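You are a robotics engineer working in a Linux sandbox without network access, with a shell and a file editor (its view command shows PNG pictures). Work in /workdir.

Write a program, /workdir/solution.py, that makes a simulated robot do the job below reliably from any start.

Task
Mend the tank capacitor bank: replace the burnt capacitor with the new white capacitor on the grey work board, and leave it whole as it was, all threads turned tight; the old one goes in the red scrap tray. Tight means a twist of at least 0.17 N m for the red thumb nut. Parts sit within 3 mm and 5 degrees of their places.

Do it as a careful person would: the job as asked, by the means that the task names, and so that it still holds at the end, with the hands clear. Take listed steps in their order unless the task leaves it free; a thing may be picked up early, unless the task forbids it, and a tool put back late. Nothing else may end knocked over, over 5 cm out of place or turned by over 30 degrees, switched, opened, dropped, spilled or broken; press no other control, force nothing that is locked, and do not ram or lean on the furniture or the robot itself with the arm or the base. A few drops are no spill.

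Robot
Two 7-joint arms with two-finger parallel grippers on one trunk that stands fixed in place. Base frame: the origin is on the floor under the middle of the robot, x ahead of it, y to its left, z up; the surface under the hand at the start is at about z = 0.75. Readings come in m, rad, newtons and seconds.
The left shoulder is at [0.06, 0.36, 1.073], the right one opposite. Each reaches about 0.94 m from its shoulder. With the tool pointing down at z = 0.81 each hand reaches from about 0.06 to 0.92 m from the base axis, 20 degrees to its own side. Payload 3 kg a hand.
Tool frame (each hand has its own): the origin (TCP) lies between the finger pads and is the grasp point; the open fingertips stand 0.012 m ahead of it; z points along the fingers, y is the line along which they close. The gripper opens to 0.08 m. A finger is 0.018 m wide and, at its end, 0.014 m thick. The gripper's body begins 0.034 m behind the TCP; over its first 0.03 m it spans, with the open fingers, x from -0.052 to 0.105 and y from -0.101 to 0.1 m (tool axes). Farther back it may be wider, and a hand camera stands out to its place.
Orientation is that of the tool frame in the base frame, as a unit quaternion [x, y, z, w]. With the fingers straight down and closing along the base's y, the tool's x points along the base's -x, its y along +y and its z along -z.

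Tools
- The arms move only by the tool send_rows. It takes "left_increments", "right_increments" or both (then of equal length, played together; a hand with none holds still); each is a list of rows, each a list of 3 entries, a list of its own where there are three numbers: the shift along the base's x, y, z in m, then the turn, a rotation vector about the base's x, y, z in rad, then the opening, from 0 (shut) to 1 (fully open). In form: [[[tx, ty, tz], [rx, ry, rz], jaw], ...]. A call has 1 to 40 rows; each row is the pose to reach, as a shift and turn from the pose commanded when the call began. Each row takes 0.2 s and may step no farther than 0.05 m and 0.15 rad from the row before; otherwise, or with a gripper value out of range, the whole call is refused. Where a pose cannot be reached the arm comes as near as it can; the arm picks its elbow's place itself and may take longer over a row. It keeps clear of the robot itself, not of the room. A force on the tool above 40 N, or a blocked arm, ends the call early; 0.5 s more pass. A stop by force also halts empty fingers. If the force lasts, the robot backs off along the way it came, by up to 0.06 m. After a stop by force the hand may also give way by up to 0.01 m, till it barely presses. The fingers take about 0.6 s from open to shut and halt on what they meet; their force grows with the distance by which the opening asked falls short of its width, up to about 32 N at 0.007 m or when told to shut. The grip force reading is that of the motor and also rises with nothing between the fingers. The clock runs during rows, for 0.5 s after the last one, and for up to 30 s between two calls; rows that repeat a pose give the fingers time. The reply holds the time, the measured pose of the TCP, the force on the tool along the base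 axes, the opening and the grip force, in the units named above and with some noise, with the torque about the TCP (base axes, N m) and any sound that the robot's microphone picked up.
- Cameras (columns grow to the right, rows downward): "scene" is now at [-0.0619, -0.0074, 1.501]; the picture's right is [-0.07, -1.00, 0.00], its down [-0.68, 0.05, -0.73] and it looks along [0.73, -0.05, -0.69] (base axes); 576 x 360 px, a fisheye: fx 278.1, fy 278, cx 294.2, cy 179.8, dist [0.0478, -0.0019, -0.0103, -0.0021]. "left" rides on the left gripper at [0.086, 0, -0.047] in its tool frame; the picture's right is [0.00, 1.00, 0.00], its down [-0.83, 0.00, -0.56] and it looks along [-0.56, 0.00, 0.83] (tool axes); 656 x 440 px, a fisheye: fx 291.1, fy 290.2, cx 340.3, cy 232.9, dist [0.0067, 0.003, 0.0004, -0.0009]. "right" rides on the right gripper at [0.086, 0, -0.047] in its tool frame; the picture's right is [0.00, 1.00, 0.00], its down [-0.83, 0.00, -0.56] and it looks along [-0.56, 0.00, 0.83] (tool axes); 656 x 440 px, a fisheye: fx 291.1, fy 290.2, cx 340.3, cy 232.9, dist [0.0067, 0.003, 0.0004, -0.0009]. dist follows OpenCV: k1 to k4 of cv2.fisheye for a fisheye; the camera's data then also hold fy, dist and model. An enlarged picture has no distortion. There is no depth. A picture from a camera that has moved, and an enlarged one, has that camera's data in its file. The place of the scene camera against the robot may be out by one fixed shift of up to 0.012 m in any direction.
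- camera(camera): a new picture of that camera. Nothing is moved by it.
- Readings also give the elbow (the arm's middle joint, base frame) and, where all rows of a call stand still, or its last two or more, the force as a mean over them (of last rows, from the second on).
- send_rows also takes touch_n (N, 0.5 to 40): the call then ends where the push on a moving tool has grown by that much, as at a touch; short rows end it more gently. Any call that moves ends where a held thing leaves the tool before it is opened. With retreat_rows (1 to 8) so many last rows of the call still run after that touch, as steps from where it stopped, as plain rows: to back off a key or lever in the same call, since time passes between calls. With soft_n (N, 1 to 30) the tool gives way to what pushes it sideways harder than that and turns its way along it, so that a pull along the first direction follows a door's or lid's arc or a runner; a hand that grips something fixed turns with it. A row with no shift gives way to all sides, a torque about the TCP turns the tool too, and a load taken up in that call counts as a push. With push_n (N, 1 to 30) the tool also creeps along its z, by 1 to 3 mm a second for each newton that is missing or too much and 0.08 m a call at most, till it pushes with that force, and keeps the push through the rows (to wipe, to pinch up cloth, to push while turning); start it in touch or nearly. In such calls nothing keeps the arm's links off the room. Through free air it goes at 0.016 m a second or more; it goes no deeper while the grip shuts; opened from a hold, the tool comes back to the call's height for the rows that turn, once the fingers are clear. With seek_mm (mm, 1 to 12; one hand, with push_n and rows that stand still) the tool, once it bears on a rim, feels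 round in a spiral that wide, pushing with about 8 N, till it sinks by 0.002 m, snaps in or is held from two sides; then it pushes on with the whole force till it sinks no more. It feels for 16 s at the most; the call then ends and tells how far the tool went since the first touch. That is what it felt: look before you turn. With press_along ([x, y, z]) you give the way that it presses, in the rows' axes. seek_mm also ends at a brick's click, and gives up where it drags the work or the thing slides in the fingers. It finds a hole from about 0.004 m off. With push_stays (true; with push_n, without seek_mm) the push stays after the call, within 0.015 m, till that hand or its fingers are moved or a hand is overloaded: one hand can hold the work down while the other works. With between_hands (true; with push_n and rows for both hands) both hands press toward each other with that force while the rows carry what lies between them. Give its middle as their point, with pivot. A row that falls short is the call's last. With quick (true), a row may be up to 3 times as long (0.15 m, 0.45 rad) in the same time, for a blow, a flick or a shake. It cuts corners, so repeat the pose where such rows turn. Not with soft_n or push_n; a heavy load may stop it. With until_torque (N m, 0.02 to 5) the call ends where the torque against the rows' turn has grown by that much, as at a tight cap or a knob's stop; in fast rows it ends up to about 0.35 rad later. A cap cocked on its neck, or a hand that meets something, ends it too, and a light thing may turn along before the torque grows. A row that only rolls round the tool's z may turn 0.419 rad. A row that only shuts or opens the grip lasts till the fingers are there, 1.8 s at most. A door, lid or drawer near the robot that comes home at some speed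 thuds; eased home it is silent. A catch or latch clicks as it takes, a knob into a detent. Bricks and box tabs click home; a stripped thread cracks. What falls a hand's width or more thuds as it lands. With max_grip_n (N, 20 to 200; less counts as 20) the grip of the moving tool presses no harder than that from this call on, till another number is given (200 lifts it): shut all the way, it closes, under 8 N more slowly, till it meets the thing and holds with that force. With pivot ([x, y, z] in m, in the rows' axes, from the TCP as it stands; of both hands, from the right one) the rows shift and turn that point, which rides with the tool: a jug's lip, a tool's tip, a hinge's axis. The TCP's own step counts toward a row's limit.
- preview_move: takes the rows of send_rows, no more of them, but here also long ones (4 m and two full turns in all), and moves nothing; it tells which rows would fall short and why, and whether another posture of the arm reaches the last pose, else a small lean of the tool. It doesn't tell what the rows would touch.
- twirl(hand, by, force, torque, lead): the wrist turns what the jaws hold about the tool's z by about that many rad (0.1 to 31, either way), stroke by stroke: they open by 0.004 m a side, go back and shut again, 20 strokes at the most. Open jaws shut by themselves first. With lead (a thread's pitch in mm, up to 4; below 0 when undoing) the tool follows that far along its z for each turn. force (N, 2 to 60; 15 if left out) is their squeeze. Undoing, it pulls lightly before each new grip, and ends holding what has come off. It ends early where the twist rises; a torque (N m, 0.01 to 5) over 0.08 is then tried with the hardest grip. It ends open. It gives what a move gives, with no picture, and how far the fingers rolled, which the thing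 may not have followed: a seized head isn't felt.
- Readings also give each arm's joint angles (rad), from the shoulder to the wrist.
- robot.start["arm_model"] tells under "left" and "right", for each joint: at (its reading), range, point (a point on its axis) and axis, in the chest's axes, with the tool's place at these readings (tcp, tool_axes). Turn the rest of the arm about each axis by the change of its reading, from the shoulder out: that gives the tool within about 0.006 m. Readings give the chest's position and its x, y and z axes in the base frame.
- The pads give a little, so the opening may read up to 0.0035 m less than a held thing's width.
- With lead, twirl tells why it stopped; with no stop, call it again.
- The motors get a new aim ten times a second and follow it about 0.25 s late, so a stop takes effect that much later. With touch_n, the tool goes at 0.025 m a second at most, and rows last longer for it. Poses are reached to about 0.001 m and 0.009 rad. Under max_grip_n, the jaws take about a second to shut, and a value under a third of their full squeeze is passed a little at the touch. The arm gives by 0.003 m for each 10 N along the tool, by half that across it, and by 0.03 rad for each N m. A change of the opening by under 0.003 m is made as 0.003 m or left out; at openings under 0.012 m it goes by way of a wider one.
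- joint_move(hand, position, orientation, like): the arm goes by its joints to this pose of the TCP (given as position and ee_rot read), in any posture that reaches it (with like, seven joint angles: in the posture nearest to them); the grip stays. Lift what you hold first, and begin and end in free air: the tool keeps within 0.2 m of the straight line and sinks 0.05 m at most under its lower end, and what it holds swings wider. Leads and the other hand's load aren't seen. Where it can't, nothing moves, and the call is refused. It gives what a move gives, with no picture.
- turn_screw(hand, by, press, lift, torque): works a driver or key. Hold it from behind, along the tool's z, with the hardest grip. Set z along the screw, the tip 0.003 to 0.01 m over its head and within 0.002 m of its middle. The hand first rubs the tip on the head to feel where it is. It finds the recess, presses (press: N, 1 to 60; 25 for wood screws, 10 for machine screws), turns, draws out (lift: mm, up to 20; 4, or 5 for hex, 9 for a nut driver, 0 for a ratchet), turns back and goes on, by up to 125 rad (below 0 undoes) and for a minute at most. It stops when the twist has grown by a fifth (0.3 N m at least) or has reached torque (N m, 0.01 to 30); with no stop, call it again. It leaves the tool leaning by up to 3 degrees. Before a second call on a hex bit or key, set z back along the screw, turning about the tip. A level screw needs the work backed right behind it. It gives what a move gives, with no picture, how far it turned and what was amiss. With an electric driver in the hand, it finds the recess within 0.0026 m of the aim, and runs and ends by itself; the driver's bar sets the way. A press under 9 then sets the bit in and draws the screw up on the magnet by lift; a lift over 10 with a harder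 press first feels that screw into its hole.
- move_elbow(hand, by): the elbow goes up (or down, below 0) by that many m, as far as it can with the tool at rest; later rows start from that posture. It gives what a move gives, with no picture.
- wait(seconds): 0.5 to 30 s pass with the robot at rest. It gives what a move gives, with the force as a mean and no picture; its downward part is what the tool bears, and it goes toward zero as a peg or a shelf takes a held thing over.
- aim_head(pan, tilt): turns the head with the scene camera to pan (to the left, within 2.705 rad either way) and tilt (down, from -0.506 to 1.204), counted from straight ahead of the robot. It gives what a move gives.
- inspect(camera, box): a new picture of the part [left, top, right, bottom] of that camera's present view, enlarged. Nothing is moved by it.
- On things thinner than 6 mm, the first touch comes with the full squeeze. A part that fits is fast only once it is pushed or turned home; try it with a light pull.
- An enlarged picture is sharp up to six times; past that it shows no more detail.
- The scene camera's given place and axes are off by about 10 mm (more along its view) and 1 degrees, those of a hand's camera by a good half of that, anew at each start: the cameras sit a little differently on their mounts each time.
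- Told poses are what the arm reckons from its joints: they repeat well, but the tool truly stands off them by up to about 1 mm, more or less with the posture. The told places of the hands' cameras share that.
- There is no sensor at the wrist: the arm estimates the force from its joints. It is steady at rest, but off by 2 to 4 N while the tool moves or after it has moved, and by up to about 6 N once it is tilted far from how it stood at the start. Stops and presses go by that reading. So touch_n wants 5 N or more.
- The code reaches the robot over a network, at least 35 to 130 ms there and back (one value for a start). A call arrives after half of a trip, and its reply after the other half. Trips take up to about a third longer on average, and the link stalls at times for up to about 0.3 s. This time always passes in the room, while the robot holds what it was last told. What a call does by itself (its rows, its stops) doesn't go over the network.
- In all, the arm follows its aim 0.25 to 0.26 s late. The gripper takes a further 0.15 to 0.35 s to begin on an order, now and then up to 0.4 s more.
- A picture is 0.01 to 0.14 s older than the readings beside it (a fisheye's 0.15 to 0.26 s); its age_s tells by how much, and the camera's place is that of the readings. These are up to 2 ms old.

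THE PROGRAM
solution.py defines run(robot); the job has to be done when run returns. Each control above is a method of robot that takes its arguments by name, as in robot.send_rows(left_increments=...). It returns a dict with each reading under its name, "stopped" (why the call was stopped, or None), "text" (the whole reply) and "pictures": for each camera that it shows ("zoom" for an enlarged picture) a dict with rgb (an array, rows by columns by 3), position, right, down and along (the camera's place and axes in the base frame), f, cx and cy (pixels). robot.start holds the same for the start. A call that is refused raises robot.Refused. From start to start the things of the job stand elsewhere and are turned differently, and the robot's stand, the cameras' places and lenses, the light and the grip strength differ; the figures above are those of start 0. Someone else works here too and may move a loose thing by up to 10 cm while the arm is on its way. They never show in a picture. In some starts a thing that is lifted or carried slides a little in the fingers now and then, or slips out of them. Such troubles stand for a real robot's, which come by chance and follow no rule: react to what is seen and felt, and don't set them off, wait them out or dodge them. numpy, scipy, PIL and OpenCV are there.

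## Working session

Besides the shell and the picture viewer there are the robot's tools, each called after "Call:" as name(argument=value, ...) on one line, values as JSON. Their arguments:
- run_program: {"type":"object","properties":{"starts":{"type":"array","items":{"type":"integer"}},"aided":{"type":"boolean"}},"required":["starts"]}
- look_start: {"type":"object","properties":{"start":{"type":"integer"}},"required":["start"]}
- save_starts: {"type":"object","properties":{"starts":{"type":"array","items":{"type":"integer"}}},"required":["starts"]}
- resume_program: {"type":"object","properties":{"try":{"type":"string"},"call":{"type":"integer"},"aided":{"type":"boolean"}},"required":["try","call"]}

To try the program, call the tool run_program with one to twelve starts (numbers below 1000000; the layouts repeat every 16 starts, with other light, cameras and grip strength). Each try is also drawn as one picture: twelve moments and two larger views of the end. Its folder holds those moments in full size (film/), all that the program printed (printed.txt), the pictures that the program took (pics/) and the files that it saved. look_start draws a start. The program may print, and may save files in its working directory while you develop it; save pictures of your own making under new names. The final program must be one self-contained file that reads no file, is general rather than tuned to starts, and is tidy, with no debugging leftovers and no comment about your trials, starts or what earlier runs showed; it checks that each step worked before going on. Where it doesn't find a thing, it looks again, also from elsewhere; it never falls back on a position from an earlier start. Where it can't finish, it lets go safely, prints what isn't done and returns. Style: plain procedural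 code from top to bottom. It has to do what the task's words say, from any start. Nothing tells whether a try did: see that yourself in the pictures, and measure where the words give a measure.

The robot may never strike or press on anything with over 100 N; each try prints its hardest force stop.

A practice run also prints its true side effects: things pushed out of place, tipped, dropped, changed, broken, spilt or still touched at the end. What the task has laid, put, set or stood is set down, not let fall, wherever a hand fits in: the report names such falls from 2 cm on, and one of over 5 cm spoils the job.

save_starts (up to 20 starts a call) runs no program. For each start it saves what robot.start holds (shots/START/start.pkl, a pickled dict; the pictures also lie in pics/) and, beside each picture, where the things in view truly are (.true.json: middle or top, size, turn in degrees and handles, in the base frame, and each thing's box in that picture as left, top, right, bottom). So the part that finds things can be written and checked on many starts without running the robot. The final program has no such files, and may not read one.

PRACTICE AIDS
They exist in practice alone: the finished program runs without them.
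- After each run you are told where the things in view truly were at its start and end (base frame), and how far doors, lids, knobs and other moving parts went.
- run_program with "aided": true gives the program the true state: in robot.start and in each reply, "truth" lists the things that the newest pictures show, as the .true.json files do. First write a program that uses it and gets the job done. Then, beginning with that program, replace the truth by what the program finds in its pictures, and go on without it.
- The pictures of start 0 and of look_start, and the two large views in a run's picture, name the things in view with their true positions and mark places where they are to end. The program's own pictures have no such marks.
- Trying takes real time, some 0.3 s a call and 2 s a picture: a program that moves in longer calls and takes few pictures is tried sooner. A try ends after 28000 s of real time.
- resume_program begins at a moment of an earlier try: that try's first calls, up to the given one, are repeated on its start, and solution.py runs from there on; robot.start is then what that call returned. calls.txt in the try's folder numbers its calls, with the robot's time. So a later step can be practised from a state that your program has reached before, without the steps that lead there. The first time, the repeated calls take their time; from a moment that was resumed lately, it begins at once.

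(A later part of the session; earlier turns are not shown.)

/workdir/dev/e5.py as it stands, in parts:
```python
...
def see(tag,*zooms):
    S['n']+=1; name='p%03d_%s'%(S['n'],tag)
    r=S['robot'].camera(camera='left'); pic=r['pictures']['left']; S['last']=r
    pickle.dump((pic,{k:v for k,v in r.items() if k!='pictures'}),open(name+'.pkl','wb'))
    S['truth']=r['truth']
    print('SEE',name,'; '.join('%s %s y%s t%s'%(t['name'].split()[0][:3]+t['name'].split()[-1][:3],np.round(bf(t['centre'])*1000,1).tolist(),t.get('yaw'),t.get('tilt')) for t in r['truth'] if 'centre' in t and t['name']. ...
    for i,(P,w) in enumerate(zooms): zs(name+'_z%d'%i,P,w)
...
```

Call:
run_program(starts=[3,2,5,6,7,8,9,13], aided=true)

```text
start 3: the program crashed; ended at 5 s after 5 calls; force stops 0; side effects: none; picture: runs/006_start3/film.png
truly, at the start (base frame, m): white capacitor middle [0.802, 0.095, 0.796], turned -135.0 degrees; white capacitor middle [0.776, 0.069, 0.796], turned -135.0 degrees; white capacitor middle [0.645, -0.123, 0.782], turned 136.0 degrees; white capacitor middle [0.725, 0.019, 0.796], turned -135.0 degrees; copper bus bar middle [0.764, 0.057, 0.824], turned -135.0 degrees; blue spacer sleeve middle [0.704, -0.003, 0.828], turned -135.0 degrees; yellow guard middle [0.764, 0.057, 0.846], turned -135.0 degrees; red thumb nut middle [0.823, 0.116, 0.847], turned -135.0 degrees; red thumb nut middle [0.704, -0.003, 0.847], turned -135.0 degrees; burnt capacitor middle [0.751, 0.044, 0.796], turned -135.0 degrees; red scrap tray top [0.559, -0.099, 0.76], turned -135.0 degrees; red scrap tray middle [0.559, -0.099, 0.77], turned -135.0 degrees; tank bank leaflet middle [0.827, -0.183, 0.883], turned -135.0 degrees; capacitor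 bank base middle [0.764, 0.057, 0.806], turned -135.0 degrees; grey work board middle [0.764, 0.057, 0.758], turned -135.0 degrees
truly, at the end (base frame, m): white capacitor middle [0.802, 0.095, 0.796], turned -135.0 degrees; white capacitor middle [0.776, 0.069, 0.796], turned -135.0 degrees; white capacitor middle [0.645, -0.123, 0.782], turned 136.0 degrees; white capacitor middle [0.725, 0.019, 0.796], turned -135.0 degrees; copper bus bar middle [0.764, 0.057, 0.824], turned -135.0 degrees; blue spacer sleeve middle [0.823, 0.116, 0.828], turned -135.0 degrees; blue spacer sleeve middle [0.704, -0.003, 0.828], turned -135.0 degrees; yellow guard middle [0.764, 0.057, 0.846], turned -135.0 degrees; red thumb nut middle [0.823, 0.116, 0.847], turned -135.0 degrees; red thumb nut middle [0.704, -0.003, 0.847], turned -135.0 degrees; burnt capacitor middle [0.751, 0.044, 0.796], turned -135.0 degrees; red scrap tray top [0.559, -0.099, 0.76], turned -135.0 degrees; capacitor bank base middle [0.764, 0.057, 0.806], turned -135.0 degrees; grey work board middle [0.764, 0.057, 0.758], turned -135.0 degrees; red scrap tray middle [0.559, -0.099, 0.77], turned -135.0 degrees; tank bank leaflet middle [0.827, -0.183, 0.883], turned -135.0 degrees
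Traceback (most recent call last):
  File "solution.py", line 169, in run
    unscrew(u,pull); put(NP[i],0.770,0.5,'nut')
    ~~~~~~~^^^^^^^^
  File "solution.py", line 107, in unscrew
    mv(at(P,0.89),jaw=0.5); see('nut_above',(at(P,0.85),110)); turn_to(y0); see('nut_above',(at(P,0.85),110))
                            ~~~^^^^^^^^^^^^^^^^^^^^^^^^^^^^^^
  File "solution.py", line 86, in see
    for i,(P,w) in enumerate(zooms): zs(name+'_z%d'%i,P,w)
                                     ~~^^^^^^^^^^^^^^^^^^^
  File "solution.py", line 75, in zs
    r=S['last']; p=np.array(r['left_position']); R=Rot.from_quat(r['left_ee_rot']).as_matrix()
                            ~^^^^^^^^^^^^^^^^^
KeyError: 'left_position'

start 2: the program crashed; ended at 6 s after 5 calls; force stops 0; side effects: none; picture: runs/006_start2/film.png
truly, at the start (base frame, m): white capacitor middle [0.802, 0.095, 0.796], turned -135.0 degrees; white capacitor middle [0.776, 0.069, 0.796], turned -135.0 degrees; white capacitor middle [0.667, -0.073, 0.782], turned 123.0 degrees; white capacitor middle [0.725, 0.019, 0.796], turned -135.0 degrees; copper bus bar middle [0.764, 0.057, 0.824], turned -135.0 degrees; blue spacer sleeve middle [0.704, -0.003, 0.828], turned -135.0 degrees; yellow guard middle [0.764, 0.057, 0.846], turned -135.0 degrees; red thumb nut middle [0.823, 0.116, 0.847], turned -135.0 degrees; red thumb nut middle [0.704, -0.003, 0.847], turned -135.0 degrees; burnt capacitor middle [0.751, 0.044, 0.796], turned -135.0 degrees; red scrap tray top [0.559, -0.099, 0.76], turned -135.0 degrees; red scrap tray middle [0.559, -0.099, 0.77], turned -135.0 degrees; tank bank leaflet middle [0.827, -0.183, 0.883], turned -135.0 degrees
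truly, at the end (base frame, m): white capacitor middle [0.802, 0.095, 0.796], turned -135.0 degrees; white capacitor middle [0.776, 0.069, 0.796], turned -135.0 degrees; white capacitor middle [0.667, -0.073, 0.782], turned 123.0 degrees; white capacitor middle [0.725, 0.019, 0.796], turned -135.0 degrees; copper bus bar middle [0.764, 0.057, 0.824], turned -135.0 degrees; blue spacer sleeve middle [0.823, 0.116, 0.828], turned -135.0 degrees; blue spacer sleeve middle [0.704, -0.003, 0.828], turned -135.0 degrees; yellow guard middle [0.764, 0.057, 0.846], turned -135.0 degrees; red thumb nut middle [0.823, 0.116, 0.847], turned -135.0 degrees; red thumb nut middle [0.704, -0.003, 0.847], turned -135.0 degrees; burnt capacitor middle [0.751, 0.044, 0.796], turned -135.0 degrees; red scrap tray top [0.559, -0.099, 0.76], turned -135.0 degrees; capacitor bank base middle [0.764, 0.057, 0.806], turned -135.0 degrees; grey work board middle [0.764, 0.057, 0.758], turned -135.0 degrees; red scrap tray middle [0.559, -0.099, 0.77], turned -135.0 degrees; tank bank leaflet middle [0.827, -0.183, 0.883], turned -135.0 degrees
Traceback (most recent call last):
  File "solution.py", line 169, in run
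    unscrew(u,pull); put(NP[i],0.770,0.5,'nut')
    ~~~~~~~^^^^^^^^
  File "solution.py", line 107, in unscrew
    mv(at(P,0.89),jaw=0.5); see('nut_above',(at(P,0.85),110)); turn_to(y0); see('nut_above',(at(P,0.85),110))
                            ~~~^^^^^^^^^^^^^^^^^^^^^^^^^^^^^^
  File "solution.py", line 86, in see
    for i,(P,w) in enumerate(zooms): zs(name+'_z%d'%i,P,w)
                                     ~~^^^^^^^^^^^^^^^^^^^
  File "solution.py", line 75, in zs
    r=S['last']; p=np.array(r['left_position']); R=Rot.from_quat(r['left_ee_rot']).as_matrix()
                            ~^^^^^^^^^^^^^^^^^
KeyError: 'left_position'

start 5: the program crashed; ended at 5 s after 5 calls; force stops 0; side effects: none; picture: runs/006_start5/film.png
truly, at the start (base frame, m): white capacitor middle [0.802, 0.095, 0.796], turned -135.0 degrees; white capacitor middle [0.776, 0.069, 0.796], turned -135.0 degrees; white capacitor middle [0.642, -0.158, 0.782], turned -144.0 degrees; white capacitor middle [0.725, 0.019, 0.796], turned -135.0 degrees; copper bus bar middle [0.764, 0.057, 0.824], turned -135.0 degrees; blue spacer sleeve middle [0.704, -0.003, 0.828], turned -135.0 degrees; yellow guard middle [0.764, 0.057, 0.846], turned -135.0 degrees; red thumb nut middle [0.823, 0.116, 0.847], turned -135.0 degrees; red thumb nut middle [0.704, -0.003, 0.847], turned -135.0 degrees; burnt capacitor middle [0.751, 0.044, 0.796], turned -135.0 degrees; red scrap tray top [0.595, -0.047, 0.76], turned -110.0 degrees; red scrap tray middle [0.595, -0.047, 0.77], turned -110.0 degrees; tank bank leaflet middle [0.82, -0.196, 0.883], turned -136.0 degrees; capacitor bank base middle [0.764, 0.057, 0.806], turned -135.0 degrees; grey work board middle [0.764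, 0.057, 0.758], turned -135.0 degrees
truly, at the end (base frame, m): white capacitor middle [0.802, 0.095, 0.796], turned -135.0 degrees; white capacitor middle [0.776, 0.069, 0.796], turned -135.0 degrees; white capacitor middle [0.642, -0.158, 0.782], turned -144.0 degrees; white capacitor middle [0.725, 0.019, 0.796], turned -135.0 degrees; copper bus bar middle [0.764, 0.057, 0.824], turned -135.0 degrees; blue spacer sleeve middle [0.823, 0.116, 0.828], turned -135.0 degrees; blue spacer sleeve middle [0.704, -0.003, 0.828], turned -135.0 degrees; yellow guard middle [0.764, 0.057, 0.846], turned -135.0 degrees; red thumb nut middle [0.823, 0.116, 0.847], turned -135.0 degrees; red thumb nut middle [0.704, -0.003, 0.847], turned -135.0 degrees; burnt capacitor middle [0.751, 0.044, 0.796], turned -135.0 degrees; red scrap tray top [0.595, -0.047, 0.76], turned -110.0 degrees; capacitor bank base middle [0.764, 0.057, 0.806], turned -135.0 degrees; grey work board middle [0.764, 0.057, 0.758], turned -135.0 degrees; red scrap tray middle [0.595, -0.047, 0.77], turned -110.0 degrees; tank bank leaflet middle [0.82, -0.196, 0.883], turned -136.0 degrees
Traceback (most recent call last):
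  File "solution.py", line 169, in run
    unscrew(u,pull); put(NP[i],0.770,0.5,'nut')
    ~~~~~~~^^^^^^^^
  File "solution.py", line 107, in unscrew
    mv(at(P,0.89),jaw=0.5); see('nut_above',(at(P,0.85),110)); turn_to(y0); see('nut_above',(at(P,0.85),110))
                            ~~~^^^^^^^^^^^^^^^^^^^^^^^^^^^^^^
  File "solution.py", line 86, in see
    for i,(P,w) in enumerate(zooms): zs(name+'_z%d'%i,P,w)
                                     ~~^^^^^^^^^^^^^^^^^^^
  File "solution.py", line 75, in zs
    r=S['last']; p=np.array(r['left_position']); R=Rot.from_quat(r['left_ee_rot']).as_matrix()
                            ~^^^^^^^^^^^^^^^^^
KeyError: 'left_position'

start 6: the program crashed; ended at 5 s after 5 calls; force stops 0; side effects: none; picture: runs/006_start6/film.png
truly, at the start (base frame, m): white capacitor middle [0.802, 0.095, 0.796], turned -135.0 degrees; white capacitor middle [0.776, 0.069, 0.796], turned -135.0 degrees; white capacitor middle [0.6, -0.025, 0.782], turned -9.0 degrees; white capacitor middle [0.725, 0.018, 0.796], turned -135.0 degrees; copper bus bar middle [0.764, 0.057, 0.824], turned -135.0 degrees; blue spacer sleeve middle [0.823, 0.116, 0.828], turned -135.0 degrees; blue spacer sleeve middle [0.704, -0.003, 0.828], turned -135.0 degrees; yellow guard middle [0.764, 0.057, 0.846], turned -135.0 degrees; red thumb nut middle [0.823, 0.116, 0.847], turned -135.0 degrees; red thumb nut middle [0.704, -0.003, 0.847], turned -135.0 degrees; burnt capacitor middle [0.751, 0.044, 0.796], turned -135.0 degrees; red scrap tray top [0.559, -0.099, 0.76], turned -135.0 degrees; red scrap tray middle [0.559, -0.099, 0.77], turned -135.0 degrees; tank bank leaflet middle [0.841, -0.166, 0.883], turned -135.0 degrees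; capacitor bank base middle [0.764, 0.057, 0.806], turned -135.0 degrees
truly, at the end (base frame, m): white capacitor middle [0.802, 0.095, 0.796], turned -135.0 degrees; white capacitor middle [0.776, 0.069, 0.796], turned -135.0 degrees; white capacitor middle [0.6, -0.025, 0.782], turned -9.0 degrees; white capacitor middle [0.725, 0.018, 0.796], turned -135.0 degrees; copper bus bar middle [0.764, 0.057, 0.824], turned -135.0 degrees; blue spacer sleeve middle [0.823, 0.116, 0.828], turned -135.0 degrees; blue spacer sleeve middle [0.704, -0.003, 0.828], turned -135.0 degrees; yellow guard middle [0.764, 0.057, 0.846], turned -135.0 degrees; red thumb nut middle [0.823, 0.116, 0.847], turned -135.0 degrees; red thumb nut middle [0.704, -0.003, 0.847], turned -135.0 degrees; burnt capacitor middle [0.751, 0.044, 0.796], turned -135.0 degrees; red scrap tray top [0.559, -0.099, 0.76], turned -135.0 degrees; capacitor bank base middle [0.764, 0.057, 0.806], turned -135.0 degrees; grey work board middle [0.764, 0.057, 0.758], turned -135.0 degrees; tank bank leaflet middle [0.841, -0.166, 0.883], turned -135.0 degrees; red scrap tray middle [0.559, -0.099, 0.77], turned -135.0 degrees
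Traceback (most recent call last):
  File "solution.py", line 169, in run
    unscrew(u,pull); put(NP[i],0.770,0.5,'nut')
    ~~~~~~~^^^^^^^^
  File "solution.py", line 107, in unscrew
    mv(at(P,0.89),jaw=0.5); see('nut_above',(at(P,0.85),110)); turn_to(y0); see('nut_above',(at(P,0.85),110))
                            ~~~^^^^^^^^^^^^^^^^^^^^^^^^^^^^^^
  File "solution.py", line 86, in see
    for i,(P,w) in enumerate(zooms): zs(name+'_z%d'%i,P,w)
                                     ~~^^^^^^^^^^^^^^^^^^^
  File "solution.py", line 75, in zs
    r=S['last']; p=np.array(r['left_position']); R=Rot.from_quat(r['left_ee_rot']).as_matrix()
                            ~^^^^^^^^^^^^^^^^^
KeyError: 'left_position'

start 7: the program crashed; ended at 5 s after 5 calls; force stops 0; side effects: none; picture: runs/006_start7/film.png
truly, at the start (base frame, m): white capacitor middle [0.802, 0.095, 0.796], turned -135.0 degrees; white capacitor middle [0.776, 0.069, 0.796], turned -135.0 degrees; white capacitor middle [0.641, -0.027, 0.782], turned 0.0 degrees; white capacitor middle [0.725, 0.019, 0.796], turned -135.0 degrees; copper bus bar middle [0.764, 0.057, 0.824], turned -135.0 degrees; blue spacer sleeve middle [0.823, 0.116, 0.828], turned -135.0 degrees; blue spacer sleeve middle [0.704, -0.003, 0.828], turned -135.0 degrees; yellow guard middle [0.764, 0.057, 0.846], turned -135.0 degrees; red thumb nut middle [0.823, 0.116, 0.847], turned -135.0 degrees; red thumb nut middle [0.704, -0.003, 0.847], turned -135.0 degrees; burnt capacitor middle [0.751, 0.044, 0.796], turned -135.0 degrees; red scrap tray top [0.559, -0.099, 0.76], turned -135.0 degrees; red scrap tray middle [0.559, -0.099, 0.77], turned -135.0 degrees; tank bank leaflet middle [0.816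, -0.204, 0.883], turned -135.0 degrees; capacitor bank base middle [0.764, 0.057, 0.806], turned -135.0 degrees; grey work board middle [0.764, 0.057, 0.758], turned -135.0 degrees
truly, at the end (base frame, m): white capacitor middle [0.802, 0.095, 0.796], turned -135.0 degrees; white capacitor middle [0.776, 0.069, 0.796], turned -135.0 degrees; white capacitor middle [0.641, -0.027, 0.782], turned 0.0 degrees; white capacitor middle [0.725, 0.019, 0.796], turned -135.0 degrees; copper bus bar middle [0.764, 0.057, 0.824], turned -135.0 degrees; blue spacer sleeve middle [0.823, 0.116, 0.828], turned -135.0 degrees; blue spacer sleeve middle [0.704, -0.003, 0.828], turned -135.0 degrees; yellow guard middle [0.764, 0.057, 0.846], turned -135.0 degrees; red thumb nut middle [0.823, 0.116, 0.847], turned -135.0 degrees; red thumb nut middle [0.704, -0.003, 0.847], turned -135.0 degrees; burnt capacitor middle [0.751, 0.044, 0.796], turned -135.0 degrees; red scrap tray top [0.559, -0.099, 0.76], turned -135.0 degrees; capacitor bank base middle [0.764, 0.057, 0.806], turned -135.0 degrees; grey work board middle [0.764, 0.057, 0.758], turned -135.0 degrees; red scrap tray middle [0.559, -0.099, 0.77], turned -135.0 degrees; tank bank leaflet middle [0.816, -0.204, 0.883], turned -135.0 degrees
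Traceback (most recent call last):
  File "solution.py", line 169, in run
    unscrew(u,pull); put(NP[i],0.770,0.5,'nut')
    ~~~~~~~^^^^^^^^
  File "solution.py", line 107, in unscrew
    mv(at(P,0.89),jaw=0.5); see('nut_above',(at(P,0.85),110)); turn_to(y0); see('nut_above',(at(P,0.85),110))
                            ~~~^^^^^^^^^^^^^^^^^^^^^^^^^^^^^^
  File "solution.py", line 86, in see
    for i,(P,w) in enumerate(zooms): zs(name+'_z%d'%i,P,w)
                                     ~~^^^^^^^^^^^^^^^^^^^
  File "solution.py", line 75, in zs
    r=S['last']; p=np.array(r['left_position']); R=Rot.from_quat(r['left_ee_rot']).as_matrix()
                            ~^^^^^^^^^^^^^^^^^
KeyError: 'left_position'

start 8: the program crashed; ended at 7 s after 5 calls; force stops 0; side effects: none; picture: runs/006_start8/film.png
truly, at the start (base frame, m): white capacitor middle [0.802, 0.095, 0.796], turned -135.0 degrees; white capacitor middle [0.776, 0.069, 0.796], turned -135.0 degrees; white capacitor middle [0.654, -0.026, 0.782], turned 121.0 degrees; white capacitor middle [0.725, 0.018, 0.796], turned -135.0 degrees; copper bus bar middle [0.764, 0.057, 0.824], turned -135.0 degrees; blue spacer sleeve middle [0.704, -0.003, 0.828], turned -135.0 degrees; yellow guard middle [0.764, 0.057, 0.846], turned -135.0 degrees; red thumb nut middle [0.823, 0.116, 0.847], turned -135.0 degrees; red thumb nut middle [0.704, -0.003, 0.847], turned -135.0 degrees; burnt capacitor middle [0.751, 0.044, 0.796], turned -135.0 degrees; red scrap tray top [0.559, -0.099, 0.76], turned -135.0 degrees; red scrap tray middle [0.559, -0.099, 0.77], turned -135.0 degrees; tank bank leaflet middle [0.827, -0.184, 0.883], turned -135.0 degrees; capacitor bank base middle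 [0.764, 0.057, 0.806], turned -135.0 degrees; grey work board middle [0.764, 0.057, 0.758], turned -135.0 degrees
truly, at the end (base frame, m): white capacitor middle [0.802, 0.095, 0.796], turned -135.0 degrees; white capacitor middle [0.776, 0.069, 0.796], turned -135.0 degrees; white capacitor middle [0.654, -0.026, 0.782], turned 121.0 degrees; white capacitor middle [0.725, 0.018, 0.796], turned -135.0 degrees; copper bus bar middle [0.764, 0.057, 0.824], turned -135.0 degrees; blue spacer sleeve middle [0.823, 0.116, 0.828], turned -135.0 degrees; blue spacer sleeve middle [0.704, -0.003, 0.828], turned -135.0 degrees; yellow guard middle [0.764, 0.057, 0.846], turned -135.0 degrees; red thumb nut middle [0.823, 0.116, 0.847], turned -135.0 degrees; red thumb nut middle [0.704, -0.003, 0.847], turned -135.0 degrees; burnt capacitor middle [0.751, 0.044, 0.796], turned -135.0 degrees; red scrap tray top [0.559, -0.099, 0.76], turned -135.0 degrees; capacitor bank base middle [0.764, 0.057, 0.806], turned -135.0 degrees; grey work board middle [0.764, 0.057, 0.758], turned -135.0 degrees; red scrap tray middle [0.559, -0.099, 0.77], turned -135.0 degrees; tank bank leaflet middle [0.827, -0.184, 0.883], turned -135.0 degrees
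Traceback (most recent call last):
  File "solution.py", line 169, in run
    unscrew(u,pull); put(NP[i],0.770,0.5,'nut')
    ~~~~~~~^^^^^^^^
  File "solution.py", line 107, in unscrew
    mv(at(P,0.89),jaw=0.5); see('nut_above',(at(P,0.85),110)); turn_to(y0); see('nut_above',(at(P,0.85),110))
                            ~~~^^^^^^^^^^^^^^^^^^^^^^^^^^^^^^
  File "solution.py", line 86, in see
    for i,(P,w) in enumerate(zooms): zs(name+'_z%d'%i,P,w)
                                     ~~^^^^^^^^^^^^^^^^^^^
  File "solution.py", line 75, in zs
    r=S['last']; p=np.array(r['left_position']); R=Rot.from_quat(r['left_ee_rot']).as_matrix()
                            ~^^^^^^^^^^^^^^^^^
KeyError: 'left_position'

start 9: the program crashed; ended at 5 s after 5 calls; force stops 0; side effects: none; picture: runs/006_start9/film.png
truly, at the start (base frame, m): white capacitor middle [0.802, 0.095, 0.796], turned -135.0 degrees; white capacitor middle [0.776, 0.069, 0.796], turned -135.0 degrees; white capacitor middle [0.643, -0.027, 0.782], turned 134.0 degrees; white capacitor middle [0.725, 0.018, 0.796], turned -135.0 degrees; copper bus bar middle [0.764, 0.057, 0.824], turned -135.0 degrees; blue spacer sleeve middle [0.823, 0.116, 0.828], turned -135.0 degrees; blue spacer sleeve middle [0.704, -0.003, 0.828], turned -135.0 degrees; yellow guard middle [0.764, 0.057, 0.846], turned -135.0 degrees; red thumb nut middle [0.823, 0.116, 0.847], turned -135.0 degrees; red thumb nut middle [0.704, -0.003, 0.847], turned -135.0 degrees; burnt capacitor middle [0.751, 0.044, 0.796], turned -135.0 degrees; red scrap tray top [0.559, -0.099, 0.76], turned -135.0 degrees; red scrap tray middle [0.559, -0.099, 0.77], turned -135.0 degrees; tank bank leaflet middle [0.827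, -0.184, 0.883], turned -135.0 degrees
truly, at the end (base frame, m): white capacitor middle [0.802, 0.095, 0.796], turned -135.0 degrees; white capacitor middle [0.776, 0.069, 0.796], turned -135.0 degrees; white capacitor middle [0.643, -0.027, 0.782], turned 134.0 degrees; white capacitor middle [0.725, 0.018, 0.796], turned -135.0 degrees; copper bus bar middle [0.764, 0.057, 0.824], turned -135.0 degrees; blue spacer sleeve middle [0.823, 0.116, 0.828], turned -135.0 degrees; blue spacer sleeve middle [0.704, -0.003, 0.828], turned -135.0 degrees; yellow guard middle [0.764, 0.057, 0.846], turned -135.0 degrees; red thumb nut middle [0.823, 0.116, 0.847], turned -135.0 degrees; red thumb nut middle [0.704, -0.003, 0.847], turned -135.0 degrees; burnt capacitor middle [0.751, 0.044, 0.796], turned -135.0 degrees; red scrap tray top [0.559, -0.099, 0.76], turned -135.0 degrees; capacitor bank base middle [0.764, 0.057, 0.806], turned -135.0 degrees; grey work board middle [0.764, 0.057, 0.758], turned -135.0 degrees; red scrap tray middle [0.559, -0.099, 0.77], turned -135.0 degrees; tank bank leaflet middle [0.827, -0.184, 0.883], turned -135.0 degrees
Traceback (most recent call last):
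  File "solution.py", line 169, in run
    unscrew(u,pull); put(NP[i],0.770,0.5,'nut')
    ~~~~~~~^^^^^^^^
  File "solution.py", line 107, in unscrew
    mv(at(P,0.89),jaw=0.5); see('nut_above',(at(P,0.85),110)); turn_to(y0); see('nut_above',(at(P,0.85),110))
                            ~~~^^^^^^^^^^^^^^^^^^^^^^^^^^^^^^
  File "solution.py", line 86, in see
    for i,(P,w) in enumerate(zooms): zs(name+'_z%d'%i,P,w)
                                     ~~^^^^^^^^^^^^^^^^^^^
  File "solution.py", line 75, in zs
    r=S['last']; p=np.array(r['left_position']); R=Rot.from_quat(r['left_ee_rot']).as_matrix()
                            ~^^^^^^^^^^^^^^^^^
KeyError: 'left_position'

start 13: the program crashed; ended at 5 s after 5 calls; force stops 0; side effects: none; picture: runs/006_start13/film.png
truly, at the start (base frame, m): white capacitor middle [0.802, 0.095, 0.796], turned -135.0 degrees; white capacitor middle [0.776, 0.069, 0.796], turned -135.0 degrees; white capacitor middle [0.615, 0.004, 0.782], turned -35.0 degrees; white capacitor middle [0.725, 0.018, 0.796], turned -135.0 degrees; copper bus bar middle [0.764, 0.057, 0.824], turned -135.0 degrees; blue spacer sleeve middle [0.823, 0.116, 0.828], turned -135.0 degrees; blue spacer sleeve middle [0.704, -0.003, 0.828], turned -135.0 degrees; yellow guard middle [0.764, 0.057, 0.846], turned -135.0 degrees; red thumb nut middle [0.823, 0.116, 0.847], turned -135.0 degrees; red thumb nut middle [0.704, -0.003, 0.847], turned -135.0 degrees; burnt capacitor middle [0.751, 0.044, 0.796], turned -135.0 degrees; red scrap tray top [0.559, -0.099, 0.76], turned -135.0 degrees; red scrap tray middle [0.559, -0.099, 0.77], turned -135.0 degrees; tank bank leaflet middle [0.827, -0.184, 0.883], turned -135.0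 degrees; capacitor bank base middle [0.764, 0.057, 0.806], turned -135.0 degrees; grey work board middle [0.764, 0.057, 0.758], turned -135.0 degrees
truly, at the end (base frame, m): white capacitor middle [0.802, 0.095, 0.796], turned -135.0 degrees; white capacitor middle [0.776, 0.069, 0.796], turned -135.0 degrees; white capacitor middle [0.615, 0.004, 0.782], turned -35.0 degrees; white capacitor middle [0.725, 0.018, 0.796], turned -135.0 degrees; copper bus bar middle [0.764, 0.057, 0.824], turned -135.0 degrees; blue spacer sleeve middle [0.823, 0.116, 0.828], turned -135.0 degrees; blue spacer sleeve middle [0.704, -0.003, 0.828], turned -135.0 degrees; yellow guard middle [0.764, 0.057, 0.846], turned -135.0 degrees; red thumb nut middle [0.823, 0.116, 0.847], turned -135.0 degrees; red thumb nut middle [0.704, -0.003, 0.847], turned -135.0 degrees; burnt capacitor middle [0.751, 0.044, 0.796], turned -135.0 degrees; red scrap tray top [0.559, -0.099, 0.76], turned -135.0 degrees; capacitor bank base middle [0.764, 0.057, 0.806], turned -135.0 degrees; grey work board middle [0.764, 0.057, 0.758], turned -135.0 degrees; red scrap tray middle [0.559, -0.099, 0.77], turned -135.0 degrees; tank bank leaflet middle [0.827, -0.184, 0.883], turned -135.0 degrees
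Traceback (most recent call last):
  File "solution.py", line 169, in run
    unscrew(u,pull); put(NP[i],0.770,0.5,'nut')
    ~~~~~~~^^^^^^^^
  File "solution.py", line 107, in unscrew
    mv(at(P,0.89),jaw=0.5); see('nut_above',(at(P,0.85),110)); turn_to(y0); see('nut_above',(at(P,0.85),110))
                            ~~~^^^^^^^^^^^^^^^^^^^^^^^^^^^^^^
  File "solution.py", line 86, in see
    for i,(P,w) in enumerate(zooms): zs(name+'_z%d'%i,P,w)
                                     ~~^^^^^^^^^^^^^^^^^^^
  File "solution.py", line 75, in zs
    r=S['last']; p=np.array(r['left_position']); R=Rot.from_quat(r['left_ee_rot']).as_matrix()
                            ~^^^^^^^^^^^^^^^^^
KeyError: 'left_position'
```

```bash
cd /workdir; grep -E 'STROKES|MOVED|FIT' runs/006*/log.txt | cut -d/ -f2- | sed 's/log.txt://' | awk '{a[$1]=a[$1]" "$2" "substr($3,1,7)} END{for(k in a) print k,a[k]}' | sort
```

```text
(no output)
```

```bash
cd /workdir; python3 - <<'E'
import pickle
p,r=pickle.load(open('runs/003_start3/a0.pkl','rb')); print(r.keys(), r['text'][:300])
p,r=pickle.load(open('runs/003_start3/a0z.pkl','rb')); print(r.keys(), r['text'][:400])
E
sed -i "s/pic=r\['pictures'\]\['left'\]; S\['last'\]=r$/pic=r['pictures']['left']; r['reading']={k:v for k,v in S['last'].items() if k not in ('pictures','truth','text','arm_model')}/" dev/e5.py
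cat > dev/mock0.py <<'E'
import pickle,json,numpy as np,os,sys,runpy
from scipy.spatial.transform import Rotation as Rot
class Robot:
    class Refused(Exception): pass
    def __init__(s,n):
        s.start=pickle.load(open(f'/workdir/shots/{n}/start.pkl','rb')); s.tr=json.load(open(f'/workdir/shots/{n}/pics/000_left.true.json'))['things']; s.start['truth']=s.tr
        s.r={k:v for k,v in s.start.items() if k!='pictures'}; s.t=0; s.n=0
    def send_rows(s,**k):
        for h in ('left','right'):
            rows=k.get(h+'_increments')
            if not rows: continue
            assert len(rows)<=40; a=np.zeros(3); b=np.zeros(3)
            for d,r,j in rows:
                assert np.linalg.norm(np.array(d)-a)<=0.05001; assert (Rot.from_rotvec(r)*Rot.from_rotvec(b).inv()).magnitude()<=0.419; a=np.array(d); b=np.array(r)
            s.r[h+'_position']=(np.array(s.r[h+'_position'])+a).tolist(); s.r[h+'_ee_rot']=(Rot.from_rotvec(b)*Rot.from_quat(s.r[h+'_ee_rot'])).as_quat().tolist(); s.t+=len(rows)*.2+.6
        s.r['t']=s.t; r=dict(s.r)
        if 'until_torque' in k: s.n+=1; r['stopped']='x' if s.n%9==0 else None
        return r
    def camera(s,camera): return dict(pictures={camera:s.start['pictures'][camera]},truth=s.tr,text='',stopped=None)
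    def inspect(s,camera,box): return dict(pictures={'zoom':s.start['pictures'][camera]},truth=s.tr,text='',stopped=None)
os.makedirs('/tmp/mock',exist_ok=True); os.chdir('/tmp/mock'); R=Robot(int(sys.argv[1])); runpy.run_path('/workdir/solution.py')['run'](R); print('ok',R.t)
E
cat dev/lib.py dev/e5.py > solution.py; python3 dev/mock0.py 3; python3 dev/mock0.py 2; rm -rf /tmp/mock
```

```text
dict_keys(['stopped', 'text', 'taken', 'truth']) taken
dict_keys(['stopped', 'text', '4.05 times; it has an f, cx and cy of its own', 'truth']) 4.05 times; it has an f, cx and cy of its own
ok 474.20000000000095
ok 631.6000000000006
```

Call:
run_program(starts=[3,2,5,6,7,8,9,13], aided=true)

```text
start 3: the program ran to its end; ended at 449 s after 499 calls; force stops 0; side effects: none; picture: runs/007_start3/film.png
truly, at the start (base frame, m): white capacitor middle [0.802, 0.095, 0.796], turned -135.0 degrees; white capacitor middle [0.776, 0.069, 0.796], turned -135.0 degrees; white capacitor middle [0.645, -0.123, 0.782], turned 136.0 degrees; white capacitor middle [0.725, 0.019, 0.796], turned -135.0 degrees; copper bus bar middle [0.764, 0.057, 0.824], turned -135.0 degrees; blue spacer sleeve middle [0.704, -0.003, 0.828], turned -135.0 degrees; yellow guard middle [0.764, 0.057, 0.846], turned -135.0 degrees; red thumb nut middle [0.823, 0.116, 0.847], turned -135.0 degrees; red thumb nut middle [0.704, -0.003, 0.847], turned -135.0 degrees; burnt capacitor middle [0.751, 0.044, 0.796], turned -135.0 degrees; red scrap tray top [0.559, -0.099, 0.76], turned -135.0 degrees; red scrap tray middle [0.559, -0.099, 0.77], turned -135.0 degrees; tank bank leaflet middle [0.827, -0.183, 0.883], turned -135.0 degrees; capacitor bank base middle [0.764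, 0.057, 0.806], turned -135.0 degrees; grey work board middle [0.764, 0.057, 0.758], turned -135.0 degrees
truly, at the end (base frame, m): white capacitor middle [0.801, 0.095, 0.796], turned -135.0 degrees; white capacitor middle [0.776, 0.07, 0.796], turned -135.0 degrees; white capacitor middle [0.751, 0.044, 0.796], turned 46.0 degrees; white capacitor middle [0.726, 0.019, 0.796], turned -135.0 degrees; copper bus bar middle [0.763, 0.057, 0.824], turned -135.0 degrees; blue spacer sleeve middle [0.704, -0.003, 0.828], turned -133.0 degrees; yellow guard middle [0.764, 0.057, 0.846], turned -135.0 degrees; red thumb nut middle [0.823, 0.116, 0.853], turned 145.0 degrees; red thumb nut middle [0.704, -0.003, 0.852], turned 35.0 degrees; burnt capacitor middle [0.558, -0.099, 0.786], turned -45.0 degrees; red scrap tray top [0.559, -0.099, 0.76], turned -135.0 degrees; capacitor bank base middle [0.764, 0.057, 0.806], turned -135.0 degrees; grey work board middle [0.764, 0.057, 0.758], turned -135.0 degrees; tank bank leaflet middle [0.827, -0.183, 0.883], turned -135.0 degrees; red scrap tray middle [0.559, -0.099, 0.77], turned -135.0 degrees; supply lead plug middle [0.98, 0.032, 0.753], turned -135.0 degrees
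truly, parts that move: bench supply voltage knob turns from 0 (shut) to 270 (open) degrees: 0 at the start, 0 to 0 on the way, 0 at the end; bench supply current limit knob turns from 0 (shut) to 270 (open) degrees: 135 at the start, 135 to 135 on the way, 135 at the end

start 2: the program ran to its end; ended at 684 s after 596 calls; force stops 0; side effects: none; picture: runs/007_start2/film.png
truly, at the start (base frame, m): white capacitor middle [0.802, 0.095, 0.796], turned -135.0 degrees; white capacitor middle [0.776, 0.069, 0.796], turned -135.0 degrees; white capacitor middle [0.667, -0.073, 0.782], turned 123.0 degrees; white capacitor middle [0.725, 0.019, 0.796], turned -135.0 degrees; copper bus bar middle [0.764, 0.057, 0.824], turned -135.0 degrees; blue spacer sleeve middle [0.704, -0.003, 0.828], turned -135.0 degrees; yellow guard middle [0.764, 0.057, 0.846], turned -135.0 degrees; red thumb nut middle [0.823, 0.116, 0.847], turned -135.0 degrees; red thumb nut middle [0.704, -0.003, 0.847], turned -135.0 degrees; burnt capacitor middle [0.751, 0.044, 0.796], turned -135.0 degrees; red scrap tray top [0.559, -0.099, 0.76], turned -135.0 degrees; red scrap tray middle [0.559, -0.099, 0.77], turned -135.0 degrees; tank bank leaflet middle [0.827, -0.183, 0.883], turned -135.0 degrees
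truly, at the end (base frame, m): white capacitor middle [0.804, 0.097, 0.796], turned -136.0 degrees; white capacitor middle [0.778, 0.071, 0.796], turned -135.0 degrees; white capacitor middle [0.752, 0.045, 0.796], turned 31.0 degrees; white capacitor middle [0.727, 0.02, 0.796], turned -135.0 degrees; copper bus bar middle [0.676, 0.146, 0.758], turned -136.0 degrees; blue spacer sleeve middle [0.824, 0.117, 0.779], turned -135.0 degrees; blue spacer sleeve middle [0.706, -0.002, 0.779], turned -130.0 degrees; yellow guard middle [0.765, 0.058, 0.832], turned -135.0 degrees; red thumb nut middle [0.824, 0.117, 0.847], turned 86.0 degrees; red thumb nut middle [0.706, -0.002, 0.853], turned -40.0 degrees; burnt capacitor middle [0.557, -0.099, 0.786], turned -45.0 degrees; red scrap tray top [0.559, -0.099, 0.76], turned -135.0 degrees; capacitor bank base middle [0.765, 0.058, 0.806], turned -135.0 degrees; grey work board middle [0.764, 0.056, 0.758], turned -135.0 degrees; tank bank leaflet middle [0.827, -0.183, 0.883], turned -135.0 degrees; red scrap tray middle [0.559, -0.099, 0.77], turned -135.0 degrees

start 5: the program ran to its end; ended at 724 s after 569 calls; force stops 0; side effects: none; picture: runs/007_start5/film.png
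truly, at the start (base frame, m): white capacitor middle [0.802, 0.095, 0.796], turned -135.0 degrees; white capacitor middle [0.776, 0.069, 0.796], turned -135.0 degrees; white capacitor middle [0.642, -0.158, 0.782], turned -144.0 degrees; white capacitor middle [0.725, 0.019, 0.796], turned -135.0 degrees; copper bus bar middle [0.764, 0.057, 0.824], turned -135.0 degrees; blue spacer sleeve middle [0.704, -0.003, 0.828], turned -135.0 degrees; yellow guard middle [0.764, 0.057, 0.846], turned -135.0 degrees; red thumb nut middle [0.823, 0.116, 0.847], turned -135.0 degrees; red thumb nut middle [0.704, -0.003, 0.847], turned -135.0 degrees; burnt capacitor middle [0.751, 0.044, 0.796], turned -135.0 degrees; red scrap tray top [0.595, -0.047, 0.76], turned -110.0 degrees; red scrap tray middle [0.595, -0.047, 0.77], turned -110.0 degrees; tank bank leaflet middle [0.82, -0.196, 0.883], turned -136.0 degrees; capacitor bank base middle [0.764, 0.057, 0.806], turned -135.0 degrees; grey work board middle [0.764, 0.057, 0.758], turned -135.0 degrees
truly, at the end (base frame, m): white capacitor middle [0.819, 0.129, 0.796], turned -127.0 degrees; white capacitor middle [0.797, 0.1, 0.796], turned -127.0 degrees; white capacitor middle [0.789, -0.069, 0.768], turned 94.0 degrees; white capacitor middle [0.754, 0.043, 0.796], turned -126.0 degrees; copper bus bar middle [0.786, 0.085, 0.829], turned -128.0 degrees; blue spacer sleeve middle [0.837, 0.153, 0.839], turned 72.0 degrees; blue spacer sleeve middle [0.735, 0.019, 0.826], turned -122.0 degrees; yellow guard middle [0.807, 0.06, 0.845], turned -150.0 degrees; red thumb nut middle [0.899, 0.189, 0.762], turned -67.0 degrees; red thumb nut middle [0.735, 0.019, 0.846], turned -62.0 degrees; burnt capacitor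 middle [0.594, -0.044, 0.786], turned -43.0 degrees; red scrap tray top [0.595, -0.047, 0.76], turned -110.0 degrees; capacitor bank base middle [0.786, 0.086, 0.806], turned -127.0 degrees; grey work board middle [0.764, 0.057, 0.758], turned -135.0 degrees; red scrap tray middle [0.595, -0.047, 0.77], turned -110.0 degrees; tank bank leaflet middle [0.82, -0.196, 0.883], turned -136.0 degrees
truly, parts that move: bench supply current limit knob turns from 0 (shut) to 270 (open) degrees: 135 at the start, 135 to 135 on the way, 135 at the end

start 6: the program ran to its end; ended at 883 s after 643 calls; force stops 0; side effects: none; picture: runs/007_start6/film.png
truly, at the start (base frame, m): white capacitor middle [0.802, 0.095, 0.796], turned -135.0 degrees; white capacitor middle [0.776, 0.069, 0.796], turned -135.0 degrees; white capacitor middle [0.6, -0.025, 0.782], turned -9.0 degrees; white capacitor middle [0.725, 0.018, 0.796], turned -135.0 degrees; copper bus bar middle [0.764, 0.057, 0.824], turned -135.0 degrees; blue spacer sleeve middle [0.823, 0.116, 0.828], turned -135.0 degrees; blue spacer sleeve middle [0.704, -0.003, 0.828], turned -135.0 degrees; yellow guard middle [0.764, 0.057, 0.846], turned -135.0 degrees; red thumb nut middle [0.823, 0.116, 0.847], turned -135.0 degrees; red thumb nut middle [0.704, -0.003, 0.847], turned -135.0 degrees; burnt capacitor middle [0.751, 0.044, 0.796], turned -135.0 degrees; red scrap tray top [0.559, -0.099, 0.76], turned -135.0 degrees; red scrap tray middle [0.559, -0.099, 0.77], turned -135.0 degrees; tank bank leaflet middle [0.841, -0.166, 0.883], turned -135.0 degrees; capacitor bank base middle [0.764, 0.057, 0.806], turned -135.0 degrees
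truly, at the end (base frame, m): white capacitor middle [0.887, 0.028, 0.767], turned -81.0 degrees; white capacitor middle [0.792, 0.051, 0.796], turned -152.0 degrees; white capacitor middle [0.76, 0.033, 0.796], turned -112.0 degrees; white capacitor middle [0.729, 0.017, 0.796], turned -150.0 degrees; copper bus bar middle [0.776, 0.042, 0.83], turned -152.0 degrees; blue spacer sleeve middle [0.85, 0.083, 0.841], turned -151.0 degrees; blue spacer sleeve middle [0.702, 0.003, 0.826], turned -138.0 degrees; yellow guard middle [0.776, 0.042, 0.852], turned -151.0 degrees; red thumb nut middle [0.833, 0.235, 0.762], turned -70.0 degrees; red thumb nut middle [0.702, 0.002, 0.846], turned 159.0 degrees; burnt capacitor middle [0.558, -0.098, 0.786], turned -44.0 degrees; red scrap tray top [0.559, -0.099, 0.76], turned -135.0 degrees; capacitor bank base middle [0.776, 0.043, 0.806], turned -151.0 degrees; grey work board middle [0.764, 0.056, 0.758], turned -135.0 degrees; tank bank leaflet middle [0.841, -0.166, 0.883], turned -135.0 degrees; red scrap tray middle [0.559, -0.099, 0.77], turned -135.0 degrees

start 7: the program ran to its end; ended at 445 s after 508 calls; force stops 0; side effects: none; picture: runs/007_start7/film.png
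truly, at the start (base frame, m): white capacitor middle [0.802, 0.095, 0.796], turned -135.0 degrees; white capacitor middle [0.776, 0.069, 0.796], turned -135.0 degrees; white capacitor middle [0.641, -0.027, 0.782], turned 0.0 degrees; white capacitor middle [0.725, 0.019, 0.796], turned -135.0 degrees; copper bus bar middle [0.764, 0.057, 0.824], turned -135.0 degrees; blue spacer sleeve middle [0.823, 0.116, 0.828], turned -135.0 degrees; blue spacer sleeve middle [0.704, -0.003, 0.828], turned -135.0 degrees; yellow guard middle [0.764, 0.057, 0.846], turned -135.0 degrees; red thumb nut middle [0.823, 0.116, 0.847], turned -135.0 degrees; red thumb nut middle [0.704, -0.003, 0.847], turned -135.0 degrees; burnt capacitor middle [0.751, 0.044, 0.796], turned -135.0 degrees; red scrap tray top [0.559, -0.099, 0.76], turned -135.0 degrees; red scrap tray middle [0.559, -0.099, 0.77], turned -135.0 degrees; tank bank leaflet middle [0.816, -0.204, 0.883], turned -135.0 degrees; capacitor bank base middle [0.764, 0.057, 0.806], turned -135.0 degrees; grey work board middle [0.764, 0.057, 0.758], turned -135.0 degrees
truly, at the end (base frame, m): white capacitor middle [0.802, 0.094, 0.796], turned -135.0 degrees; white capacitor middle [0.776, 0.069, 0.796], turned -136.0 degrees; white capacitor middle [0.75, 0.044, 0.796], turned -91.0 degrees; white capacitor middle [0.725, 0.018, 0.796], turned -136.0 degrees; copper bus bar middle [0.763, 0.056, 0.824], turned -135.0 degrees; blue spacer sleeve middle [0.703, -0.003, 0.828], turned -135.0 degrees; yellow guard middle [0.763, 0.056, 0.846], turned -136.0 degrees; red thumb nut middle [0.823, 0.116, 0.853], turned -138.0 degrees; red thumb nut middle [0.704, -0.003, 0.851], turned -101.0 degrees; burnt capacitor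 middle [0.558, -0.099, 0.786], turned -45.0 degrees; red scrap tray top [0.559, -0.099, 0.76], turned -135.0 degrees; capacitor bank base middle [0.763, 0.057, 0.806], turned -135.0 degrees; grey work board middle [0.764, 0.057, 0.758], turned -135.0 degrees; red scrap tray middle [0.559, -0.099, 0.77], turned -135.0 degrees; tank bank leaflet middle [0.816, -0.204, 0.883], turned -135.0 degrees; supply lead plug middle [0.98, 0.032, 0.753], turned -135.0 degrees
truly, parts that move: bench supply voltage knob turns from 0 (shut) to 270 (open) degrees: 0 at the start, 0 to 0 on the way, 0 at the end

start 8: the program ran to its end; ended at 592 s after 547 calls; force stops 1, the hardest at 40 N; side effects: none; picture: runs/007_start8/film.png
truly, at the start (base frame, m): white capacitor middle [0.802, 0.095, 0.796], turned -135.0 degrees; white capacitor middle [0.776, 0.069, 0.796], turned -135.0 degrees; white capacitor middle [0.654, -0.026, 0.782], turned 121.0 degrees; white capacitor middle [0.725, 0.018, 0.796], turned -135.0 degrees; copper bus bar middle [0.764, 0.057, 0.824], turned -135.0 degrees; blue spacer sleeve middle [0.704, -0.003, 0.828], turned -135.0 degrees; yellow guard middle [0.764, 0.057, 0.846], turned -135.0 degrees; red thumb nut middle [0.823, 0.116, 0.847], turned -135.0 degrees; red thumb nut middle [0.704, -0.003, 0.847], turned -135.0 degrees; burnt capacitor middle [0.751, 0.044, 0.796], turned -135.0 degrees; red scrap tray top [0.559, -0.099, 0.76], turned -135.0 degrees; red scrap tray middle [0.559, -0.099, 0.77], turned -135.0 degrees; tank bank leaflet middle [0.827, -0.184, 0.883], turned -135.0 degrees; capacitor bank base middle [0.764, 0.057, 0.806], turned -135.0 degrees; grey work board middle [0.764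, 0.057, 0.758], turned -135.0 degrees
truly, at the end (base frame, m): white capacitor middle [0.802, 0.096, 0.796], turned -135.0 degrees; white capacitor middle [0.777, 0.071, 0.796], turned -135.0 degrees; white capacitor middle [0.654, -0.026, 0.782], turned 120.0 degrees; white capacitor middle [0.726, 0.02, 0.796], turned -136.0 degrees; copper bus bar middle [0.764, 0.057, 0.825], turned -135.0 degrees; blue spacer sleeve middle [0.704, -0.001, 0.827], turned -132.0 degrees; yellow guard middle [0.763, 0.057, 0.846], turned -136.0 degrees; red thumb nut middle [0.824, 0.117, 0.848], turned 138.0 degrees; red thumb nut middle [0.704, -0.002, 0.846], turned -40.0 degrees; burnt capacitor middle [0.558, -0.099, 0.786], turned -45.0 degrees; red scrap tray top [0.559, -0.099, 0.76], turned -135.0 degrees; capacitor bank base middle [0.764, 0.058, 0.806], turned -135.0 degrees; grey work board middle [0.764, 0.056, 0.758], turned -135.0 degrees; tank bank leaflet middle [0.827, -0.184, 0.883], turned -135.0 degrees; red scrap tray middle [0.559, -0.099, 0.77], turned -135.0 degrees; supply lead plug middle [0.98, 0.031, 0.753], turned -135.0 degrees
truly, parts that move: bench supply current limit knob turns from 0 (shut) to 270 (open) degrees: 135 at the start, 135 to 135 on the way, 135 at the end

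start 9: the program ran to its end; ended at 627 s after 565 calls; force stops 0; side effects: bank base was pushed out of place; picture: runs/007_start9/film.png
truly, at the start (base frame, m): white capacitor middle [0.802, 0.095, 0.796], turned -135.0 degrees; white capacitor middle [0.776, 0.069, 0.796], turned -135.0 degrees; white capacitor middle [0.643, -0.027, 0.782], turned 134.0 degrees; white capacitor middle [0.725, 0.018, 0.796], turned -135.0 degrees; copper bus bar middle [0.764, 0.057, 0.824], turned -135.0 degrees; blue spacer sleeve middle [0.823, 0.116, 0.828], turned -135.0 degrees; blue spacer sleeve middle [0.704, -0.003, 0.828], turned -135.0 degrees; yellow guard middle [0.764, 0.057, 0.846], turned -135.0 degrees; red thumb nut middle [0.823, 0.116, 0.847], turned -135.0 degrees; red thumb nut middle [0.704, -0.003, 0.847], turned -135.0 degrees; burnt capacitor middle [0.751, 0.044, 0.796], turned -135.0 degrees; red scrap tray top [0.559, -0.099, 0.76], turned -135.0 degrees; red scrap tray middle [0.559, -0.099, 0.77], turned -135.0 degrees; tank bank leaflet middle [0.827, -0.184, 0.883], turned -135.0 degrees
truly, at the end (base frame, m): white capacitor middle [0.85, 0.084, 0.796], turned -115.0 degrees; white capacitor middle [0.83, 0.054, 0.796], turned -125.0 degrees; white capacitor middle [0.809, 0.024, 0.796], turned 53.0 degrees; white capacitor middle [0.789, -0.005, 0.796], turned -123.0 degrees; copper bus bar middle [0.819, 0.039, 0.824], turned -125.0 degrees; blue spacer sleeve middle [0.867, 0.109, 0.828], turned -122.0 degrees; blue spacer sleeve middle [0.772, -0.03, 0.828], turned -124.0 degrees; yellow guard middle [0.821, 0.04, 0.846], turned -124.0 degrees; red thumb nut middle [0.867, 0.109, 0.849], turned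 41.0 degrees; red thumb nut middle [0.772, -0.03, 0.851], turned -156.0 degrees; burnt capacitor middle [0.558, -0.099, 0.786], turned -56.0 degrees; red scrap tray top [0.559, -0.099, 0.76], turned -135.0 degrees; grey work board middle [0.764, 0.057, 0.758], turned -135.0 degrees; capacitor bank base middle [0.82, 0.039, 0.806], turned -124.0 degrees; red scrap tray middle [0.559, -0.099, 0.77], turned -135.0 degrees; tank bank leaflet middle [0.834, -0.192, 0.883], turned -137.0 degrees
truly, parts that move: bench supply current limit knob turns from 0 (shut) to 270 (open) degrees: 135 at the start, 135 to 135 on the way, 135 at the end

start 13: the program ran to its end; ended at 661 s after 564 calls; force stops 0; side effects: none; picture: runs/007_start13/film.png
truly, at the start (base frame, m): white capacitor middle [0.802, 0.095, 0.796], turned -135.0 degrees; white capacitor middle [0.776, 0.069, 0.796], turned -135.0 degrees; white capacitor middle [0.615, 0.004, 0.782], turned -35.0 degrees; white capacitor middle [0.725, 0.018, 0.796], turned -135.0 degrees; copper bus bar middle [0.764, 0.057, 0.824], turned -135.0 degrees; blue spacer sleeve middle [0.823, 0.116, 0.828], turned -135.0 degrees; blue spacer sleeve middle [0.704, -0.003, 0.828], turned -135.0 degrees; yellow guard middle [0.764, 0.057, 0.846], turned -135.0 degrees; red thumb nut middle [0.823, 0.116, 0.847], turned -135.0 degrees; red thumb nut middle [0.704, -0.003, 0.847], turned -135.0 degrees; burnt capacitor middle [0.751, 0.044, 0.796], turned -135.0 degrees; red scrap tray top [0.559, -0.099, 0.76], turned -135.0 degrees; red scrap tray middle [0.559, -0.099, 0.77], turned -135.0 degrees; tank bank leaflet middle [0.827, -0.184, 0.883], turned -135.0 degrees; capacitor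 bank base middle [0.764, 0.057, 0.806], turned -135.0 degrees; grey work board middle [0.764, 0.057, 0.758], turned -135.0 degrees
truly, at the end (base frame, m): white capacitor middle [0.824, 0.069, 0.796], turned -151.0 degrees; white capacitor middle [0.793, 0.051, 0.796], turned -151.0 degrees; white capacitor middle [0.762, 0.033, 0.796], turned -135.0 degrees; white capacitor middle [0.731, 0.017, 0.796], turned -149.0 degrees; copper bus bar middle [0.777, 0.042, 0.83], turned -151.0 degrees; blue spacer sleeve middle [0.85, 0.085, 0.842], turned -147.0 degrees; blue spacer sleeve middle [0.704, 0.002, 0.826], turned -152.0 degrees; yellow guard middle [0.777, 0.042, 0.853], turned -150.0 degrees; red thumb nut middle [0.896, 0.033, 0.763], turned -123.0 degrees; red thumb nut middle [0.704, 0.002, 0.846], turned -95.0 degrees; burnt capacitor middle [0.561, -0.099, 0.786], turned -45.0 degrees; red scrap tray top [0.559, -0.099, 0.76], turned -135.0 degrees; capacitor bank base middle [0.777, 0.043, 0.806], turned -150.0 degrees; grey work board middle [0.764, 0.057, 0.758], turned -135.0 degrees; tank bank leaflet middle [0.827, -0.184, 0.883], turned -135.0 degrees; red scrap tray middle [0.559, -0.099, 0.77], turned -135.0 degrees
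truly, parts that move: bench supply voltage knob turns from 0 (shut) to 270 (open) degrees: 0 at the start, 0 to 0 on the way, 0 at the end
```

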